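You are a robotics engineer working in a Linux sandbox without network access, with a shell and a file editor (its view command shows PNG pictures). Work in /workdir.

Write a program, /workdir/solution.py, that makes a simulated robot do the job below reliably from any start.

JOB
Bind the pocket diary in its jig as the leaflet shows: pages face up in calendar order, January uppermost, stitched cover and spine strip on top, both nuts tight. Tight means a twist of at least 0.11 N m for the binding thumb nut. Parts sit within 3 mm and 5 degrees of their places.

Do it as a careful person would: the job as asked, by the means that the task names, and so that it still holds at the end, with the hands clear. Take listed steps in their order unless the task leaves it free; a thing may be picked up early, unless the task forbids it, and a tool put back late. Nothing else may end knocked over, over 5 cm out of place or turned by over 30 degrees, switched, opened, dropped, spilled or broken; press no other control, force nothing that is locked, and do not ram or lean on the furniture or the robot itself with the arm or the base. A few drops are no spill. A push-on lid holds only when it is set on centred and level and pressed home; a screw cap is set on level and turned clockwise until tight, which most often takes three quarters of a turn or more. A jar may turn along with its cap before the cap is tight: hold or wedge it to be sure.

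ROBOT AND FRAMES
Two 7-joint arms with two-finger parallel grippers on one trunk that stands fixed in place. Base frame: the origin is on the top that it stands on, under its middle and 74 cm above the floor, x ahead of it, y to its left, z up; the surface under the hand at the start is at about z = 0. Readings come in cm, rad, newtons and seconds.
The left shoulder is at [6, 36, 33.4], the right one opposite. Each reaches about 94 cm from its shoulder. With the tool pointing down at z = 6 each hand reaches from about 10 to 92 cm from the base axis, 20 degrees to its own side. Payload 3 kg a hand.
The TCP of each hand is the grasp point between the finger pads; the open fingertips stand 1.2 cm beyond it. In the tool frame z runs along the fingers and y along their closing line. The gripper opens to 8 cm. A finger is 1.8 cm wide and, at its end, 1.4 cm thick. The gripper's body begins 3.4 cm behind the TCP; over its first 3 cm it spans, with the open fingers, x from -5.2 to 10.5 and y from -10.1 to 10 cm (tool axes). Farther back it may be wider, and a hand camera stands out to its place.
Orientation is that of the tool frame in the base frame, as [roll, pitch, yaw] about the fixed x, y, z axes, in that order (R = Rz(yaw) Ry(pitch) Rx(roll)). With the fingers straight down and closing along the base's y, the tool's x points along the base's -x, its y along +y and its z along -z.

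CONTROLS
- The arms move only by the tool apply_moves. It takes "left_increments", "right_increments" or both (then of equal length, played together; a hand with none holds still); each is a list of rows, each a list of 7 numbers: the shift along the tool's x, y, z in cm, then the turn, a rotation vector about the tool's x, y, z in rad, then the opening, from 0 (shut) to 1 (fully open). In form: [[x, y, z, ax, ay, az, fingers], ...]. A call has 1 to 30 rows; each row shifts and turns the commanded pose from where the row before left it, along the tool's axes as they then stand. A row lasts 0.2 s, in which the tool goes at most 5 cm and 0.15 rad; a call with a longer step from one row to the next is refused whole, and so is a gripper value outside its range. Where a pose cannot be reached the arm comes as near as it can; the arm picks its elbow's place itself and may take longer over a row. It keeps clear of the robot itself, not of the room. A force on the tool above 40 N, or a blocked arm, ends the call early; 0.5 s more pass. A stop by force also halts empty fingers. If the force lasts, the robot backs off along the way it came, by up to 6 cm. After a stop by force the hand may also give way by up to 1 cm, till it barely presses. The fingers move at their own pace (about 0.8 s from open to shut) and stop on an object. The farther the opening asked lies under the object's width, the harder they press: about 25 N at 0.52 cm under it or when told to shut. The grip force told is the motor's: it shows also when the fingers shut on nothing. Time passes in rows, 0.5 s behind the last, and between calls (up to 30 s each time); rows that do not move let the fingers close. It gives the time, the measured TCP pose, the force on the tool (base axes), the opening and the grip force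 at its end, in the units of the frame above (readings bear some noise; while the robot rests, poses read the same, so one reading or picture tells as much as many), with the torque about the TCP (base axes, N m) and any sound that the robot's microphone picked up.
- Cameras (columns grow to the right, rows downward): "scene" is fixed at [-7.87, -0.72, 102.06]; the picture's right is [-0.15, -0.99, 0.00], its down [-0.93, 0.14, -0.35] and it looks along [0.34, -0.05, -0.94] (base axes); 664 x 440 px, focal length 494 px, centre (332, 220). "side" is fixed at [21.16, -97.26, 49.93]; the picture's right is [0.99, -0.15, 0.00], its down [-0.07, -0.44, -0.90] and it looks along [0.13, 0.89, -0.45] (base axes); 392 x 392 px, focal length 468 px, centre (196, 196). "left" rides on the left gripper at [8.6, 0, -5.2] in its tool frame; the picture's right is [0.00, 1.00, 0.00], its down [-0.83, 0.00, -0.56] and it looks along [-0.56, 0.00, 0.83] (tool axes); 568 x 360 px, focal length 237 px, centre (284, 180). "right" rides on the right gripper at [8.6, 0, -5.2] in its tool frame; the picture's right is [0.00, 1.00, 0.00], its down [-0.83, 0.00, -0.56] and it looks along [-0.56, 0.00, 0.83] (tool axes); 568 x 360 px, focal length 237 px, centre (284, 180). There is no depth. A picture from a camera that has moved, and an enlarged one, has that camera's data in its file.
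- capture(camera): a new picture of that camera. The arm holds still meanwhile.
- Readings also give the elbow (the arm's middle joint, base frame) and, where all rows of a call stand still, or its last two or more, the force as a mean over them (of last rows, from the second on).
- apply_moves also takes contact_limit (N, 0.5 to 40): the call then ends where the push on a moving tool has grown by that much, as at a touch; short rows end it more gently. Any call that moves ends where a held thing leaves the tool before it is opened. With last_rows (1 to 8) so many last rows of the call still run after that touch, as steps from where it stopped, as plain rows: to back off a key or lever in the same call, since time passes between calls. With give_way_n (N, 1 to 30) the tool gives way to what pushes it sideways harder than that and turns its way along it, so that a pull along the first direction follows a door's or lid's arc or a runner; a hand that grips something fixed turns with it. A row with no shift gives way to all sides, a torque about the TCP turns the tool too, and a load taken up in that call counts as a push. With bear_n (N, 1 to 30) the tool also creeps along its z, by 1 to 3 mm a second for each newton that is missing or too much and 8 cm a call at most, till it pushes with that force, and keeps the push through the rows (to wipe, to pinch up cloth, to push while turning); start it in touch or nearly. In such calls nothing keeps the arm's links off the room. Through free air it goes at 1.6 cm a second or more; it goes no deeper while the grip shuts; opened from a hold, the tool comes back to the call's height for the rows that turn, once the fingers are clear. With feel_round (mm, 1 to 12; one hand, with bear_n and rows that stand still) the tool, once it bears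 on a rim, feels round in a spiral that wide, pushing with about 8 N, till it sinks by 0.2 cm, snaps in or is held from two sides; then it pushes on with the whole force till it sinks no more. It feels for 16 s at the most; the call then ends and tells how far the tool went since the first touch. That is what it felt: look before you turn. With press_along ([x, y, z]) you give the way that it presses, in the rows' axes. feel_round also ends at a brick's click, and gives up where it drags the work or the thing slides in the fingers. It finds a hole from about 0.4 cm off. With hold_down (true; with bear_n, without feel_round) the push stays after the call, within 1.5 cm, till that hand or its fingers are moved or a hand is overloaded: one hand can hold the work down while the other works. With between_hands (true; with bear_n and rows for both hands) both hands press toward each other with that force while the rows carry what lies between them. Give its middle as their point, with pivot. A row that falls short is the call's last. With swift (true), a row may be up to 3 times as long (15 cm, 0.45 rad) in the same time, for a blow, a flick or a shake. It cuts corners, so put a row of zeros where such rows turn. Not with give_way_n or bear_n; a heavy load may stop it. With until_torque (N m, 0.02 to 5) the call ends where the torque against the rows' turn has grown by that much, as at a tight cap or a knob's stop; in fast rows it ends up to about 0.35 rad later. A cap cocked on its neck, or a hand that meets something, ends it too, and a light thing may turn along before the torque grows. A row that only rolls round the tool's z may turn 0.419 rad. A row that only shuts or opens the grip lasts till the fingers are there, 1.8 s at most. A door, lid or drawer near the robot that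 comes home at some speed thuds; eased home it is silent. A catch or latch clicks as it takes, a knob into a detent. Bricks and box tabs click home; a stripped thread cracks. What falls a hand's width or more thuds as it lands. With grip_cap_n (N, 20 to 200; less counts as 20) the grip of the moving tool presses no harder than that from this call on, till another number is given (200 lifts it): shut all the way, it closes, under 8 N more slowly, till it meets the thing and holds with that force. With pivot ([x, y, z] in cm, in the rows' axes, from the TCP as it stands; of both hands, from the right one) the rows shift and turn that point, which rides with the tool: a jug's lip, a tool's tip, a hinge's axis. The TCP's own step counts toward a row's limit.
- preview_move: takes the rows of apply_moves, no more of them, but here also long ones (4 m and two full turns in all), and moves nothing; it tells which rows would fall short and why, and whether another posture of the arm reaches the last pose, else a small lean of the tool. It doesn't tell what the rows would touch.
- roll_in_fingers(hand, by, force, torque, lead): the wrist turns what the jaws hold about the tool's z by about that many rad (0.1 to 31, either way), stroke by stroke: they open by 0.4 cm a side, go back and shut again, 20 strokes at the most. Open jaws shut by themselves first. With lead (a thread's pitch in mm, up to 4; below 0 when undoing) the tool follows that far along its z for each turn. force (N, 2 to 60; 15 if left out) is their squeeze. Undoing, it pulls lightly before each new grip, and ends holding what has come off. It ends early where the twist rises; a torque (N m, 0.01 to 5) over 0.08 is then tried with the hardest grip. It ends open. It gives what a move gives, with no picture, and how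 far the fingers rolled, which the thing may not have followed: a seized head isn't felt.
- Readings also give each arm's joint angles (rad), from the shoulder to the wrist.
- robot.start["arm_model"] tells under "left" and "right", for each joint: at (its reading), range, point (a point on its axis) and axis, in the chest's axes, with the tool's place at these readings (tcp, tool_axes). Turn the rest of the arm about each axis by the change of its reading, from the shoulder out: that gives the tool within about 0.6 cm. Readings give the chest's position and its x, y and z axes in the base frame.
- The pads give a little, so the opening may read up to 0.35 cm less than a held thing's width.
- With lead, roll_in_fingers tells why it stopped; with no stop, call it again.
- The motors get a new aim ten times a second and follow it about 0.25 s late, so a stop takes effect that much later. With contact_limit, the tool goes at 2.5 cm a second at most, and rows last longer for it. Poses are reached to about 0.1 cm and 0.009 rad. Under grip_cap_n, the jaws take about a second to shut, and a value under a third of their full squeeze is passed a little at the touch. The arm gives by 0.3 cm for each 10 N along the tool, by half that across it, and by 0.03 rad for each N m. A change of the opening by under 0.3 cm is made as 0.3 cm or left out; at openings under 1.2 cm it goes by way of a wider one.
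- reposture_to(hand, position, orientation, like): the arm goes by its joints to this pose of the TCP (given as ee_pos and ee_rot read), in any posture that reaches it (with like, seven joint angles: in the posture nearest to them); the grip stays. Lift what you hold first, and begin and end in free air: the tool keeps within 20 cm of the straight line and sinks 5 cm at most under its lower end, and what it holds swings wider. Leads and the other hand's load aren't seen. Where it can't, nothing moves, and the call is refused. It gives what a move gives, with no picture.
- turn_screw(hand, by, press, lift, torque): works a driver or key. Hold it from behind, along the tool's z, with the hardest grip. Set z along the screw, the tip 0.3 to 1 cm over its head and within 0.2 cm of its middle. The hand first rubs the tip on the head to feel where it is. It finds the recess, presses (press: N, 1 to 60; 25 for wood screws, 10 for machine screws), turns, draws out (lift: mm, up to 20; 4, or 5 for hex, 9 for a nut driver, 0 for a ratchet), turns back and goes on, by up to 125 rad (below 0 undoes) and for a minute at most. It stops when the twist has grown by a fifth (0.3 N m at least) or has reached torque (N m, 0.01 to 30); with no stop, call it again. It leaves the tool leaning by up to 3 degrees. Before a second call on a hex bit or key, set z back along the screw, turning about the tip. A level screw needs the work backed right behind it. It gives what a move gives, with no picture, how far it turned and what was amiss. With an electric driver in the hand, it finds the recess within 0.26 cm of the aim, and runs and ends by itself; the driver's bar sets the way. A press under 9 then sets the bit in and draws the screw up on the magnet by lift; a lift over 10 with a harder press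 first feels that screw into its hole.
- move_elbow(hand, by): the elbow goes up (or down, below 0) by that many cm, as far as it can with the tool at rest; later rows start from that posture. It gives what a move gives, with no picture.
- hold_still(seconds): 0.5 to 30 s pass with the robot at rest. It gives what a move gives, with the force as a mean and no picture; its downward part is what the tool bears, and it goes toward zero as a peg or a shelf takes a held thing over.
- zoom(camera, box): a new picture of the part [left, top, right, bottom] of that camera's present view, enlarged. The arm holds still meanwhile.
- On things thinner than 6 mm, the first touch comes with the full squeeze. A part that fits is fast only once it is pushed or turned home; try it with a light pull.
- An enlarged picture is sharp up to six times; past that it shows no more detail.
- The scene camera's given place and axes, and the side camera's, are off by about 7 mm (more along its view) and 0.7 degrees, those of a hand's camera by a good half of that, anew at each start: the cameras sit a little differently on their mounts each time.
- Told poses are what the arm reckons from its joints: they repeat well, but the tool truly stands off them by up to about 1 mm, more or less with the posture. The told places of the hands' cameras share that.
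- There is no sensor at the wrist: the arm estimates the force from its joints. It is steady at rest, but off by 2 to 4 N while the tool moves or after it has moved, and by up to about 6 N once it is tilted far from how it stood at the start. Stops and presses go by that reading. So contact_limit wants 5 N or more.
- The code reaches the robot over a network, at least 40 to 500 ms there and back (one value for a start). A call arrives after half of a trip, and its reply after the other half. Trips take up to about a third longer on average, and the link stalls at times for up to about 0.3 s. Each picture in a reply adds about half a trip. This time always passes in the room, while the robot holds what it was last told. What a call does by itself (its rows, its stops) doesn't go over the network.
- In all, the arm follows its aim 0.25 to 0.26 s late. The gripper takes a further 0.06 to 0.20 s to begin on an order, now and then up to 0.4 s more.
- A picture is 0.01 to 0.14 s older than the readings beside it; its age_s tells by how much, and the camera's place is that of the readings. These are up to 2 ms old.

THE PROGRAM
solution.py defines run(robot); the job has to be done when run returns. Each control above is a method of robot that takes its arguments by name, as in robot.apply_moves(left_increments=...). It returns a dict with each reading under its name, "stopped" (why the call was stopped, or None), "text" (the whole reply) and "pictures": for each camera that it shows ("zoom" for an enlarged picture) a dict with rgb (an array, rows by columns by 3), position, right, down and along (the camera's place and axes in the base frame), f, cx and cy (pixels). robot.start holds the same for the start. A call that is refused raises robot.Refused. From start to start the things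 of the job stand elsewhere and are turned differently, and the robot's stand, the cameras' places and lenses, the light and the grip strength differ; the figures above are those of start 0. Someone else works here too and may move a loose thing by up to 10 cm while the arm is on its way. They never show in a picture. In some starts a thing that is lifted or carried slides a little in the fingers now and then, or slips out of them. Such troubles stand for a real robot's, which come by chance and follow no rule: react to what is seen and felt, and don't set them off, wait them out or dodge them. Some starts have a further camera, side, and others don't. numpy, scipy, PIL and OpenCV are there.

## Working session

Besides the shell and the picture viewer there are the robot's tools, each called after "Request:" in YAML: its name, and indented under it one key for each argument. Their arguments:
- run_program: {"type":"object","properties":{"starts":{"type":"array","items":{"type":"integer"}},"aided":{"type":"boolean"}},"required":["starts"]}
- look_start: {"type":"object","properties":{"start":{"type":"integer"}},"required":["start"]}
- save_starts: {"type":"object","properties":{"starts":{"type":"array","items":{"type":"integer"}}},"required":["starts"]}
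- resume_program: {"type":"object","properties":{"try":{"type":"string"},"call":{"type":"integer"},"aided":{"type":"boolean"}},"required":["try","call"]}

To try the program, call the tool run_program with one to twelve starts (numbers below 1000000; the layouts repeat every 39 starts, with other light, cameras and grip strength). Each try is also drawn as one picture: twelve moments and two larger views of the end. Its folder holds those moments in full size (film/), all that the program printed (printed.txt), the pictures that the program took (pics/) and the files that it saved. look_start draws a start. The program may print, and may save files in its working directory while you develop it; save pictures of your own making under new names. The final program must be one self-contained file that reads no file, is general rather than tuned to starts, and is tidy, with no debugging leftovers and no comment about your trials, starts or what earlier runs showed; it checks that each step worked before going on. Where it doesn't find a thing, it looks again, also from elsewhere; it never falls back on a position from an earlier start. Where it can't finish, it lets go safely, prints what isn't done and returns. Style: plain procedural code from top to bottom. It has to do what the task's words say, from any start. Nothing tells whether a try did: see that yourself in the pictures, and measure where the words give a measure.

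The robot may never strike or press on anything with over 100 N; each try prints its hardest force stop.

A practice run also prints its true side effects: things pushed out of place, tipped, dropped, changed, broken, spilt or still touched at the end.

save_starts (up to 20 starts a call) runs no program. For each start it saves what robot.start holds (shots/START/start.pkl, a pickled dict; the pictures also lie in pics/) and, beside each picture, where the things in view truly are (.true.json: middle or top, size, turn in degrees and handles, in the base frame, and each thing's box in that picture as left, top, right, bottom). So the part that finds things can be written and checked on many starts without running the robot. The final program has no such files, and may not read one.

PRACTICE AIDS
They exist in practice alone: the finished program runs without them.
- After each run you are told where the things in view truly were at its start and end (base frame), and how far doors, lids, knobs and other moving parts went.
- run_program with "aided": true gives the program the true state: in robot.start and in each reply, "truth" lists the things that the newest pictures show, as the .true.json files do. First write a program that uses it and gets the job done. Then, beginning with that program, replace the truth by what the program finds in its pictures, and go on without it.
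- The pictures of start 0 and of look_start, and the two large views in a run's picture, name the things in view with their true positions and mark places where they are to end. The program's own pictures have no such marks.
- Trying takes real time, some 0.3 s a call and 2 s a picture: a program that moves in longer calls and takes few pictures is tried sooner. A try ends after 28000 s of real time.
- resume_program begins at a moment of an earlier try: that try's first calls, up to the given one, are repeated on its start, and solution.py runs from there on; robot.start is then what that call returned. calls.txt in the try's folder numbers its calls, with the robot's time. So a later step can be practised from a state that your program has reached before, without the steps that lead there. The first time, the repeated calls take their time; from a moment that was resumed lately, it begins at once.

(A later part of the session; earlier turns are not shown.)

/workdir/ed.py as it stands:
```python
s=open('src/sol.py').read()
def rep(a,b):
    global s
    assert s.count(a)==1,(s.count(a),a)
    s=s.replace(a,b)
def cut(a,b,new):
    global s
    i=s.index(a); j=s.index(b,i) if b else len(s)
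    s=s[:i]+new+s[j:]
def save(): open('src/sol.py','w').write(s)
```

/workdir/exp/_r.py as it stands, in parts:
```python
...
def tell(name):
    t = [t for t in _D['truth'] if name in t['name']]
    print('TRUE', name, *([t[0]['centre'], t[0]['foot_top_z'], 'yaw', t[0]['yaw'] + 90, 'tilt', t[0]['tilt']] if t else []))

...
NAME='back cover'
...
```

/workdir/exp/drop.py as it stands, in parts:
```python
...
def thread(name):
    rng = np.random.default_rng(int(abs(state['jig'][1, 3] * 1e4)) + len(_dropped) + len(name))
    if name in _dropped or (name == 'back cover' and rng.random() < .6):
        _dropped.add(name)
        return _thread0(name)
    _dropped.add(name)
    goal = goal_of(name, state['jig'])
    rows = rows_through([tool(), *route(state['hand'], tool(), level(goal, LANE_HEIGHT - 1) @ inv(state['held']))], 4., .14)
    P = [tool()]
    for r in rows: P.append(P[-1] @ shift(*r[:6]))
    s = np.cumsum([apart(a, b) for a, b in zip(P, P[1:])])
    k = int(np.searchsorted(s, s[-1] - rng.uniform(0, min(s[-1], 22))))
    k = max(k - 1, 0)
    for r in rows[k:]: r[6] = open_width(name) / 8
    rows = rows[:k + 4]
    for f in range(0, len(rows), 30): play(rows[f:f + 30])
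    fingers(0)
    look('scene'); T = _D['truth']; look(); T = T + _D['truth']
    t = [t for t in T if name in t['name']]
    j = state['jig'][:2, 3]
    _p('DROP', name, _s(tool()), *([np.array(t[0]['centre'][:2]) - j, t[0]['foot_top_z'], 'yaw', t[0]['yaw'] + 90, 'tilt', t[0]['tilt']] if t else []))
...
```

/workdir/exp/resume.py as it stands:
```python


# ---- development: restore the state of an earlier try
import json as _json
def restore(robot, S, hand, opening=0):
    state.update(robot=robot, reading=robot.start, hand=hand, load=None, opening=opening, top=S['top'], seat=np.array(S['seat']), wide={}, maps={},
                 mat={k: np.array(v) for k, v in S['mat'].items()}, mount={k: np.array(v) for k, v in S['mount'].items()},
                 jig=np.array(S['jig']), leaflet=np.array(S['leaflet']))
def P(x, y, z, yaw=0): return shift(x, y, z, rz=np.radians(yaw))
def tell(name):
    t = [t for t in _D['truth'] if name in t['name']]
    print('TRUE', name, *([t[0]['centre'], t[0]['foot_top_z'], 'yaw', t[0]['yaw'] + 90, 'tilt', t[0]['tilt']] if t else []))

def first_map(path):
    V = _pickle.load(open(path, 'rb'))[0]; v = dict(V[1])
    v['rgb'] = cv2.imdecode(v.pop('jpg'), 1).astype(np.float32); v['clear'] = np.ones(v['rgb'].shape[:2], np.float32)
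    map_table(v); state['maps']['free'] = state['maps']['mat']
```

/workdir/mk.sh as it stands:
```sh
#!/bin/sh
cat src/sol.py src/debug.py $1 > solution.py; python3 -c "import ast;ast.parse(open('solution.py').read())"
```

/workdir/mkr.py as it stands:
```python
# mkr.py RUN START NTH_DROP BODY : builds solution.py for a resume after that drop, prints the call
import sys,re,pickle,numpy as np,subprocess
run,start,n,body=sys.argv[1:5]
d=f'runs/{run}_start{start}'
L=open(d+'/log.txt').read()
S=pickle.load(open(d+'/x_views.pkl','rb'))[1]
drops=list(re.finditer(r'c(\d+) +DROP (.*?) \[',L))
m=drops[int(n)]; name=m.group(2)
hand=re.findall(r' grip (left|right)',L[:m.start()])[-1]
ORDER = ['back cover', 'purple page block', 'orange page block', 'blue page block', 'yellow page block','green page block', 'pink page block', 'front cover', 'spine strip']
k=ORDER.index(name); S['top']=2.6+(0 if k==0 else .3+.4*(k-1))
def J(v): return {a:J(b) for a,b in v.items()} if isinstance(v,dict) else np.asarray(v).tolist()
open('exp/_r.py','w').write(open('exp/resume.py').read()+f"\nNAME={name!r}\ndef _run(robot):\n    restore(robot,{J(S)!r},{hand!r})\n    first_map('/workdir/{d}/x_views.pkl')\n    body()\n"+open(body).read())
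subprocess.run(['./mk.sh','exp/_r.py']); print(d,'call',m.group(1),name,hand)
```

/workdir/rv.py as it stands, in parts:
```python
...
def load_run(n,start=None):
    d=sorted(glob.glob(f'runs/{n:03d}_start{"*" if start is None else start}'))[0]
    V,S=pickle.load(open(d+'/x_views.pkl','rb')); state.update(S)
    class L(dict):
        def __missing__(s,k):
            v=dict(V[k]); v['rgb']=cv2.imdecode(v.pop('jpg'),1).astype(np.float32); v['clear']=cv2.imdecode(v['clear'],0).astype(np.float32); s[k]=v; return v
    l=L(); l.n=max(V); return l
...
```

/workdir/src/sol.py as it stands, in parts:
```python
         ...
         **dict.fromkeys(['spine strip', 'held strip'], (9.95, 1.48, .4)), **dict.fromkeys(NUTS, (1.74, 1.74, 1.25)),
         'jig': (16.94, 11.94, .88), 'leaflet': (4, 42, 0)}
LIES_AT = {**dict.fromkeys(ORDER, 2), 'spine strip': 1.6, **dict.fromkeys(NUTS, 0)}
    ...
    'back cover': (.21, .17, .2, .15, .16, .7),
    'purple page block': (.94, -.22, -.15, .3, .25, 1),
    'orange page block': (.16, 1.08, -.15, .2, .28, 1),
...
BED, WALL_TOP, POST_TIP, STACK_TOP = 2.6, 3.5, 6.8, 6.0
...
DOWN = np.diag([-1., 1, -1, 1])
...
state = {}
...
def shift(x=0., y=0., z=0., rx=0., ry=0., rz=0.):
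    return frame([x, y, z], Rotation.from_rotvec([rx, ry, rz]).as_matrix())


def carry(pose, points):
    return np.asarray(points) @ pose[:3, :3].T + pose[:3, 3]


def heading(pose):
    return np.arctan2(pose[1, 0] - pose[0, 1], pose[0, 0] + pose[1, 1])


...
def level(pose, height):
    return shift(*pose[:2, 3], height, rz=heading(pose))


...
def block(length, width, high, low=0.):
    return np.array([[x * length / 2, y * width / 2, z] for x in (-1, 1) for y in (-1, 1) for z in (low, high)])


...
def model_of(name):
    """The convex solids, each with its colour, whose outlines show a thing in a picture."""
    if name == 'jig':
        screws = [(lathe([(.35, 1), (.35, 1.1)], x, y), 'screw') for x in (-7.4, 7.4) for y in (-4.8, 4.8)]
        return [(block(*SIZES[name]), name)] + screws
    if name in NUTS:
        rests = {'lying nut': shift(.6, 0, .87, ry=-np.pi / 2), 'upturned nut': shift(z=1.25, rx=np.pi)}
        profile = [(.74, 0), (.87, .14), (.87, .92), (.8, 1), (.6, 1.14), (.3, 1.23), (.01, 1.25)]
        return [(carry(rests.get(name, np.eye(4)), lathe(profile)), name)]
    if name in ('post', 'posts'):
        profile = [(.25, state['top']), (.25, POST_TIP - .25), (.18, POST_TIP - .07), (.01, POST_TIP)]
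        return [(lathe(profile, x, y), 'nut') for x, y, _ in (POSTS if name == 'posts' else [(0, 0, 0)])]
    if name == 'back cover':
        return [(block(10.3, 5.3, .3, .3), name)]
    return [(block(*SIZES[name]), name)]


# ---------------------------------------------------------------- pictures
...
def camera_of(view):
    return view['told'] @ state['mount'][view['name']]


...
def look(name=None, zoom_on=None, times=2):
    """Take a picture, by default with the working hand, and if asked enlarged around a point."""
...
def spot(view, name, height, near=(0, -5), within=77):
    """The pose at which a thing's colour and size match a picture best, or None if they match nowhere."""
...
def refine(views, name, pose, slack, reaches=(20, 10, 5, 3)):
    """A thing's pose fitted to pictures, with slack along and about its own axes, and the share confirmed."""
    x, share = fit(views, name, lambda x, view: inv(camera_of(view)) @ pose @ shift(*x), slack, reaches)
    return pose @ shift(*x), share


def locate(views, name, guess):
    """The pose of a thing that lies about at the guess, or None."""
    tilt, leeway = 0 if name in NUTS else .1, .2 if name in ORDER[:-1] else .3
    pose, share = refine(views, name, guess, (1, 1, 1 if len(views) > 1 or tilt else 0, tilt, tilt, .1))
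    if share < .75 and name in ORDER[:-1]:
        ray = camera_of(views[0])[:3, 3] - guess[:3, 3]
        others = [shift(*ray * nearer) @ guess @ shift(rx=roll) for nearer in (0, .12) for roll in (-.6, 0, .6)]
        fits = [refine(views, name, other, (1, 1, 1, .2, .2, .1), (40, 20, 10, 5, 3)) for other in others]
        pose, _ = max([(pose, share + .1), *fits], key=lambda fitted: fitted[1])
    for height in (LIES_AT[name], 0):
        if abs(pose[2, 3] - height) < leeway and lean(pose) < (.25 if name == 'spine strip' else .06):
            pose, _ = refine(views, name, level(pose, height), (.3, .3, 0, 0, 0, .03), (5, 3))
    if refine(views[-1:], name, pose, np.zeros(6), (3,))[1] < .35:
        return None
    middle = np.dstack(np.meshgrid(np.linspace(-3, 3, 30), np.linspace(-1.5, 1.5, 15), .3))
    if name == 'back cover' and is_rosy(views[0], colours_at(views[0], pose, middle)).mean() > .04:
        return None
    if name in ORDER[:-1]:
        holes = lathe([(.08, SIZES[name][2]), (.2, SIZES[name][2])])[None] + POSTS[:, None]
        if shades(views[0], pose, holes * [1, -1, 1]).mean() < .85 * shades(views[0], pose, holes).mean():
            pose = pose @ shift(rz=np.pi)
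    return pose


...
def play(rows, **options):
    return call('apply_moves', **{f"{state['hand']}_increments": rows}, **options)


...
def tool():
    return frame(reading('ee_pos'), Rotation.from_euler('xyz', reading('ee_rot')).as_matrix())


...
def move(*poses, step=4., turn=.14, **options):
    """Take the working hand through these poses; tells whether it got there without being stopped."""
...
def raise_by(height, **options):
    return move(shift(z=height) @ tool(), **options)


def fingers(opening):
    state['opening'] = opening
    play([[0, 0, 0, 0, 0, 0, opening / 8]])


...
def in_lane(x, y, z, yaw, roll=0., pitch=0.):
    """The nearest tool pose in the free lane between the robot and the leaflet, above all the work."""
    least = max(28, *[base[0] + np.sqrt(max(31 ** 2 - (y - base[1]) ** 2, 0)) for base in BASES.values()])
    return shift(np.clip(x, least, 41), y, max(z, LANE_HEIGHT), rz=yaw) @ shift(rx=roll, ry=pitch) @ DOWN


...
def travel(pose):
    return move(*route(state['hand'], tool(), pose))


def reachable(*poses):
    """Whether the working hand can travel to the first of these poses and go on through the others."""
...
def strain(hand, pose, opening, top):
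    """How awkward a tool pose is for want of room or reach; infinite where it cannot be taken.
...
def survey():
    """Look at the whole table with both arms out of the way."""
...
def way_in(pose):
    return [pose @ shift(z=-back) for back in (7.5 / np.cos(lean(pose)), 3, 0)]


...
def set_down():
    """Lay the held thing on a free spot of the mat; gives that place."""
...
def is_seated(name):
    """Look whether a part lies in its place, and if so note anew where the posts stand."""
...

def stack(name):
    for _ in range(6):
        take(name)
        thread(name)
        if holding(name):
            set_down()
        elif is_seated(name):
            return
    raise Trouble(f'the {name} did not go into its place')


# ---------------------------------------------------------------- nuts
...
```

```bash
cd /workdir && cp src/sol.py src/sol_v2.py && cat > /tmp/e.py <<'EOF'
exec(open('ed.py').read())
rep("""         'jig': (16.94, 11.94, .88), 'leaflet': (4, 42, 0)}""","""         'standing cover': (10.8, 3, 5.8), 'jig': (16.94, 11.94, .88), 'leaflet': (4, 42, 0)}""")
rep("""    'purple page block': (.94,""","""    'standing cover': (.19, -.41, -1.65, .3, .28, .8),
    'purple page block': (.94,""")
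rep("""        return [(block(10.3, 5.3, .3, .3), name)]
""","""        return [(block(10.3, 5.3, .3, .3), name)]
    if name == 'standing cover':
        return [(block(10.8, .3, 5.8), name)]
""")
rep("""    if refine(views[-1:], name, pose, np.zeros(6), (3,))[1] < .35:
""","""    if pose[2, 3] < -.7 or refine(views[-1:], name, pose, np.zeros(6), (3,))[1] < .35:
""")
rep('''def stack(name):''','''def find_standing_cover(view):
    """If the back cover stands on its spine edge and shows its dark outside, the place on the mat under its top edge,
    with y along its posts; else None."""
    guess = spot(view, 'standing cover', 0, state['jig'][:2, 3], 22)
    if guess is None:
        return None
    pose, share = refine([view], 'standing cover', guess, (1, 1, .2, .1, .02, .1), (30, 20, 10, 5, 3))
    away = carry(inv(pose), camera_of(view)[:3, 3])[1] > 0
    return level(pose @ shift(z=5), 0) @ shift(rz=np.pi * away) if share > .45 else None


def lay_cover_flat():
    """If the back cover has fallen onto its edge, carry it to the bare mat and tip it onto its back with a finger."""
    for _ in range(3):
        travel(in_lane(*state['jig'][:2, 3], 26, heading(tool() @ DOWN)))
        pose = find_standing_cover(look())
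        if pose is None:
            return
        state['opening'] = 4
        for at in [pose @ shift(z=5, rz=yaw) @ DOWN for yaw in (0, np.pi)]:
            if strain(state['hand'], at, 4, BED) < 3 and reachable(*way_in(at)):
                if travel(way_in(at)[0]) and move(at, contact_limit=6):
                    fingers(0)
                    state.update(load='back cover', held=inv(tool()) @ pose @ shift(y=-2.9))
                    raise_by(7.5)
                    flat = set_down()
                    move(*[flat @ shift(y=y) @ inv(state['held']) for y in (0, -9)], step=1, contact_limit=8)
                break


def stack(name):''')
rep('''        elif is_seated(name):
            return
''','''        elif is_seated(name):
            return
        elif name == 'back cover':
            lay_cover_flat()
''')
save()
EOF
python3 /tmp/e.py; awk 'length>120{print FILENAME": "FNR": "length}' src/sol.py
cat > t55.py <<'EOF'
exec(open('rv.py').read().split("if __name__")[0])
for run,s in [(71,268),(67,246),(60,240),(71,257),(67,253)]:
    V=load_run(run,s)
    for i in range(2,min(V.n,30)+1):
        v=V[i]
        if v['name']=='scene' or v['tool'][2,3]<10 or abs(v['tool'][1,3]-state['jig'][1,3])>15: continue
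        t=[t for t in v['truth'] if 'back cover' in t['name']]
        p=find_standing_cover(v)
        if p is not None or (t and t[0]['tilt']>60): print(s,i,v['tool'][:3,3].round(0),None if p is None else (p[:2,3].round(1),round(np.degrees(heading(p)))),t and (t[0]['centre'],t[0]['yaw']+90,t[0]['tilt']))
EOF
python3 t55.py
cat > exp/d3.py <<'EOF'
def body():
    state['load']='back cover'; look()
    try:
        lay_cover_flat(); survey(); tell(NAME); stack(NAME); print('SEATED')
    except Trouble as t: print(t)
    tell(NAME)
EOF
echo "0s c53 DROP back cover [" > /tmp/x; python3 - <<'EOF'
L=open('/workdir/runs/071_start268/log.txt').read()
if 'DROP' not in L: open('/workdir/runs/071_start268/log.txt','w').write(L.replace('92s c53 ','92s c53  DROP back cover [\n92s c53 ',1))
EOF
python3 mkr.py 071 268 0 exp/d3.py
```

```text
268 15 [32.  7. 11.] (array([33.4, 13.6]), 2) ([33.2, 15.5, 2.8], 182.0, 92)
268 22 [30.  5. 26.] (array([33.3, 13.7]), 2) ([33.2, 15.5, 2.8], 182.0, 92)
268 23 [30.  5. 26.] (array([33.2, 13.6]), 2) ([33.2, 15.5, 2.8], 182.0, 92)
268 24 [-8. 10. 10.] None ([33.2, 15.5, 2.8], 182.0, 92)
268 26 [26. -6. 10.] None ([33.2, 15.5, 2.8], 182.0, 92)
246 16 [31.  5. 10.] None ([34.9, 15.5, 2.8], 175.0, 92)
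246 17 [31.  5. 10.] None ([34.9, 15.5, 2.8], 175.0, 92)
246 24 [30.  5. 26.] (array([34.9, 13.8]), -4) ([34.9, 15.5, 2.8], 175.0, 92)
246 25 [30.  5. 26.] (array([34.7, 13.8]), -4) ([34.9, 15.5, 2.8], 175.0, 92)
240 16 [32.  0. 10.] (array([34.6,  8. ]), -3) ([34.5, 9.7, 2.8], 177.0, 92)
240 17 [32.  0. 10.] (array([34.6,  8. ]), -3) ([34.5, 9.7, 2.8], 177.0, 92)
runs/071_start268 call 53 back cover left
```

```bash
cd /workdir && cat > /tmp/e.py <<'EOF'
exec(open('ed.py').read())
rep('''step=1, contact_limit=8)
                break
''','''step=1, contact_limit=8)
                    raise_by(7.5)
                break
''')
save()
EOF
python3 /tmp/e.py; python3 mkr.py 071 268 0 exp/d3.py
```

```text
runs/071_start268 call 53 back cover left
```

Request:
resume_program:
  try: "071_start268"
  call: 53
  aided: true

```text
start 268: the program ran to its end; ended at 106 s after 8 calls; force stops 0; side effects: hw back is still touched; picture: runs/072_start268/film.png
truly, at the start (base frame, cm): back cover middle [37.4, 23.1, 4.1], turned -67.0 degrees; purple page block middle [22.3, -16.7, 2.2], turned -92.0 degrees; orange page block middle [21.1, 26.0, 2.2], turned -67.0 degrees; blue page block middle [36.3, -8.1, 2.2], turned -92.0 degrees; yellow page block middle [24.7, 17.7, 2.2], turned -67.0 degrees; green page block middle [36.1, -17.1, 2.2], turned -92.0 degrees; pink page block middle [33.8, 31.4, 2.2], turned -67.0 degrees; stitched front cover middle [22.5, -7.8, 2.2], turned -92.0 degrees; spine strip middle [41.1, -28.7, 1.8], turned -65.0 degrees; binding thumb nut middle [26.5, -31.5, 0.9], turned -143.0 degrees; binding thumb nut middle [38.4, -34.2, 0.8], turned -101.0 degrees; leaflet middle [58.0, 2.6, 13.3], turned -89.0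 degrees; gathering board middle [29.3, 24.5, 1.0], turned -67.0 degrees; cotton reel middle [67.6, -45.0, 2.8], turned -90.0 degrees; strip rest middle [36.6, -30.8, 0.8], turned -65.0 degrees; cotton reel middle [62.6, -52.0, 2.8], turned -90.0 degrees
truly, at the end (base frame, cm): back cover middle [33.2, 15.5, 10.4], turned 76.0 degrees; purple page block middle [22.3, -16.7, 2.2], turned -92.0 degrees; orange page block middle [21.1, 26.0, 2.2], turned -67.0 degrees; blue page block middle [36.3, -8.1, 2.2], turned -92.0 degrees; yellow page block middle [24.5, 17.9, 2.2], turned -64.0 degrees; green page block middle [36.1, -17.1, 2.2], turned -92.0 degrees; pink page block middle [33.8, 31.4, 2.2], turned -67.0 degrees; stitched front cover middle [22.5, -7.8, 2.2], turned -92.0 degrees; spine strip middle [41.1, -28.7, 1.8], turned -65.0 degrees; binding thumb nut middle [26.5, -31.5, 0.9], turned -143.0 degrees; binding thumb nut middle [38.4, -34.2, 0.8], turned -101.0 degrees; gathering board middle [29.2, 24.6, 1.0], turned -67.0 degrees; leaflet middle [58.0, 2.6, 13.3], turned -89.0 degrees; gathering board middle [29.3, -12.4, 1.0], turned -92.0 degrees
Traceback (most recent call last):
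  File "solution.py", line 1329, in run
    _run(_Robot(robot))
    ~~~~^^^^^^^^^^^^^^^
  File "solution.py", line 1356, in _run
    body()
    ~~~~^^
  File "solution.py", line 1360, in body
    lay_cover_flat(); survey(); tell(NAME); stack(NAME); print('SEATED')
    ~~~~~~~~~~~~~~^^
  File "solution.py", line 1036, in lay_cover_flat
    flat = set_down()
  File "solution.py", line 1300, in g
    try: out = f(*a, **k)
               ~^^^^^^^^^
  File "solution.py", line 900, in set_down
    for pose in free_places():
                ~~~~~~~~~~~^^
  File "solution.py", line 884, in free_places
    free = (state['maps']['mat'] * from_above(state['survey'], 0)[1] > .5).astype(np.uint8)
                                              ~~~~~^^^^^^^^^^
KeyError: 'survey'
```

```bash
cd /workdir && sed -i "s/    map_table(v); state\['maps'\]\['free'\]/    state['survey'] = v; state['wide']['scene'] = v; map_table(v); state['maps']['free']/" exp/resume.py && python3 mkr.py 071 268 0 exp/d3.py
```

```text
runs/071_start268 call 53 back cover left
```

Request:
resume_program:
  try: "071_start268"
  call: 53
  aided: true

```text
start 268: the program ran to its end; ended at 178 s after 50 calls; force stops 0; side effects: none; picture: runs/073_start268/film.png
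truly, at the start (base frame, cm): back cover middle [37.4, 23.1, 4.1], turned -67.0 degrees; purple page block middle [22.3, -16.7, 2.2], turned -92.0 degrees; orange page block middle [21.1, 26.0, 2.2], turned -67.0 degrees; blue page block middle [36.3, -8.1, 2.2], turned -92.0 degrees; yellow page block middle [24.7, 17.7, 2.2], turned -67.0 degrees; green page block middle [36.1, -17.1, 2.2], turned -92.0 degrees; pink page block middle [33.8, 31.4, 2.2], turned -67.0 degrees; stitched front cover middle [22.5, -7.8, 2.2], turned -92.0 degrees; spine strip middle [41.1, -28.7, 1.8], turned -65.0 degrees; binding thumb nut middle [26.5, -31.5, 0.9], turned -143.0 degrees; binding thumb nut middle [38.4, -34.2, 0.8], turned -101.0 degrees; leaflet middle [58.0, 2.6, 13.3], turned -89.0 degrees; gathering board middle [29.3, 24.5, 1.0], turned -67.0 degrees; cotton reel middle [67.6, -45.0, 2.8], turned -90.0 degrees; strip rest middle [36.6, -30.8, 0.8], turned -65.0 degrees; cotton reel middle [62.6, -52.0, 2.8], turned -90.0 degrees
truly, at the end (base frame, cm): back cover middle [31.6, 5.0, 4.7], turned -90.0 degrees; purple page block middle [22.3, -16.7, 2.2], turned -92.0 degrees; orange page block middle [21.1, 26.0, 2.2], turned -67.0 degrees; blue page block middle [36.3, -8.1, 2.2], turned -92.0 degrees; yellow page block middle [24.5, 17.9, 2.2], turned -64.0 degrees; green page block middle [36.1, -17.1, 2.2], turned -92.0 degrees; pink page block middle [33.8, 31.4, 2.2], turned -67.0 degrees; stitched front cover middle [22.5, -7.8, 2.2], turned -92.0 degrees; spine strip middle [41.1, -28.7, 1.8], turned -65.0 degrees; binding thumb nut middle [26.5, -31.5, 0.9], turned -143.0 degrees; binding thumb nut middle [38.4, -34.2, 0.8], turned -101.0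 degrees; gathering board middle [29.3, -12.4, 1.0], turned -92.0 degrees; gathering board middle [29.2, 24.5, 1.0], turned -67.0 degrees; leaflet middle [58.0, 2.6, 13.3], turned -89.0 degrees; strip rest middle [36.6, -30.8, 0.8], turned -65.0 degrees
TRUE back cover [47.8, 35.6, 2.1] [0.0, 4.2] yaw 2.0 tilt 0
SEATED
TRUE back cover [31.6, 5.0, 4.7] [2.6, 6.8] yaw 0.0 tilt 0
```

```bash
cd /workdir && python3 mkr.py 067 246 0 exp/d3.py; for s in 261 267; do echo == $s; grep -E "held thing left|push_clear|= pick None|set_down \[|unseated|is_seated False|stack |force on" runs/071_start$s/log.txt | grep -v "= stack" | sed 's/ q \[.*//; s/apply_moves//; s/  */ /g' | cut -c1-150; done
```

```text
runs/067_start246 call 55 back cover left
== 261
68s c41 stack back cover
102s c66 stack purple page block
128s c77 ! stopped in row 5 (left hand): the held thing left [27.93, 0.32, 10.5] F [1.2, -1.1, -0.4] w 0.0 q 
131s c79 = is_seated False
189s c106 stack orange page block
222s c129 stack blue page block
257s c152 stack yellow page block
296s c182 stack green page block
330s c205 stack pink page block
362s c228 stack front cover
408s c240 = pick None
512s c327 = set_down [44.00 0.00 0.00 y-0.6 l0.0]
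563s c346 ! stopped in row 4 (right hand): the held thing left [38.21, 6.6, 10.47] F [1.3, -0.5, -1.1] w 0.0 q 
566s c348 = is_seated False
627s c380 stack spine strip
712s c424 = set_down [36.00 -28.00 0.00 y-2.0 l0.0]
== 267
69s c41 stack back cover
89s c52 ! stopped in row 6 (left hand): the held thing left [32.47, -25.04, 10.44] F [-1.0, 0.2, -1.4] w 0.74 q 
91s c53 = is_seated False
91s c53 = pick None
140s c80 stack purple page block
188s c108 stack orange page block
227s c131 stack blue page block
264s c156 stack yellow page block
313s c184 stack green page block
356s c210 stack pink page block
403s c240 stack front cover
448s c268 stack spine strip
505s c307 ! stopped in row 3 (right hand): the held thing left heard: thud [36.46, -62.06, 10.43] F [0.0, -3.1, 0.4] w 0.0 q 
538s c314 = set_down [44.00 -16.00 0.00 y-4.3 l0.0]
558s c320 = pick None
623s c341 = set_down [44.00 -18.00 0.00 y3.5 l0.0]
795s c433 ! stopped in row 18 (right hand): the force on the t [12.1, -54.17, 1.57] F [-0.9, 0.0, 1.5] w 2.98 q 
814s c444 = set_down [18.00 -66.00 0.00 y0.0 l0.0]
877s c465 = set_down [44.00 -18.00 0.00 y0.3 l0.0]
947s c497 = set_down [40.00 -12.00 0.00 y-0.5 l0.0]
```

Request:
resume_program:
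  try: "067_start246"
  call: 55
  aided: true

```text
start 246: the program ran to its end; ended at 168 s after 50 calls; force stops 0; side effects: none; picture: runs/074_start246/film.png
truly, at the start (base frame, cm): back cover middle [39.5, 20.1, 4.1], turned -94.0 degrees; purple page block middle [29.6, -18.3, 2.2], turned -81.0 degrees; orange page block middle [26.5, 30.2, 2.2], turned -94.0 degrees; blue page block middle [41.8, -7.2, 2.2], turned -81.0 degrees; yellow page block middle [25.8, 21.2, 2.2], turned -94.0 degrees; green page block middle [43.3, -16.1, 2.2], turned -81.0 degrees; pink page block middle [40.2, 29.1, 2.2], turned -94.0 degrees; stitched front cover middle [28.2, -9.5, 2.2], turned -81.0 degrees; spine strip middle [36.6, -28.0, 1.8], turned -90.0 degrees; binding thumb nut middle [37.3, -36.6, 0.6], turned -30.0 degrees; binding thumb nut middle [16.6, -24.8, 0.6], turned -51.0 degrees; leaflet middle [62.7, 4.1, 13.3], turned -89.0 degrees; gathering board middle [33.0, 25.1, 1.0], turned -94.0 degrees; gathering board middle [35.7, -12.8, 1.0], turned -81.0 degrees
truly, at the end (base frame, cm): back cover middle [31.6, 5.0, 4.7], turned -90.0 degrees; purple page block middle [29.6, -18.3, 2.2], turned -81.0 degrees; orange page block middle [26.5, 30.2, 2.2], turned -94.0 degrees; blue page block middle [41.8, -7.2, 2.2], turned -81.0 degrees; yellow page block middle [25.8, 21.2, 2.2], turned -94.0 degrees; green page block middle [43.3, -16.1, 2.2], turned -81.0 degrees; pink page block middle [40.2, 29.1, 2.2], turned -94.0 degrees; stitched front cover middle [28.2, -9.5, 2.2], turned -81.0 degrees; spine strip middle [36.6, -28.0, 1.8], turned -90.0 degrees; binding thumb nut middle [37.3, -36.6, 0.6], turned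 -30.0 degrees; binding thumb nut middle [16.6, -24.8, 0.6], turned -51.0 degrees; gathering board middle [35.7, -12.8, 1.0], turned -81.0 degrees; gathering board middle [33.0, 25.1, 1.0], turned -94.0 degrees; leaflet middle [62.7, 4.1, 13.3], turned -89.0 degrees; strip rest middle [31.6, -28.0, 0.8], turned -90.0 degrees
TRUE back cover [36.0, 41.7, 2.1] [0.0, 4.2] yaw -4.0 tilt 0
SEATED
TRUE back cover [31.6, 5.0, 4.7] [2.6, 6.8] yaw 0.0 tilt 0
```

```bash
cd /workdir && sed 's/rng.uniform(0, min(s\[-1\], 22))/rng.uniform(0, min(s[-1], 6))/; s/    k = max(k - 1, 0)/    k = max(k + int(rng.random() < .5), 0); rows += [[0.] * 7 for _ in range(4)]/; s/rng.random() < .6/rng.random() < .7/' exp/drop.py > exp/drop2.py && cat >> exp/drop2.py <<'EOF'
_call0 = call
def call(*a, **k):
    if state['reading']['clock'] > 720: raise SystemError('time')
    return _call0(*a, **k)
EOF
grep -n "k = \|rows" exp/drop2.py; ./mk.sh exp/drop2.py
```

```text
8:    ok = _close0(name, at)
20:    rows = rows_through([tool(), *route(state['hand'], tool(), level(goal, LANE_HEIGHT - 1) @ inv(state['held']))], 4., .14)
22:    for r in rows: P.append(P[-1] @ shift(*r[:6]))
24:    k = int(np.searchsorted(s, s[-1] - rng.uniform(0, min(s[-1], 6))))
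25:    k = max(k + int(rng.random() < .5), 0); rows += [[0.] * 7 for _ in range(4)]
26:    for r in rows[k:]: r[6] = open_width(name) / 8
27:    rows = rows[:k + 4]
28:    for f in range(0, len(rows), 30): play(rows[f:f + 30])
```

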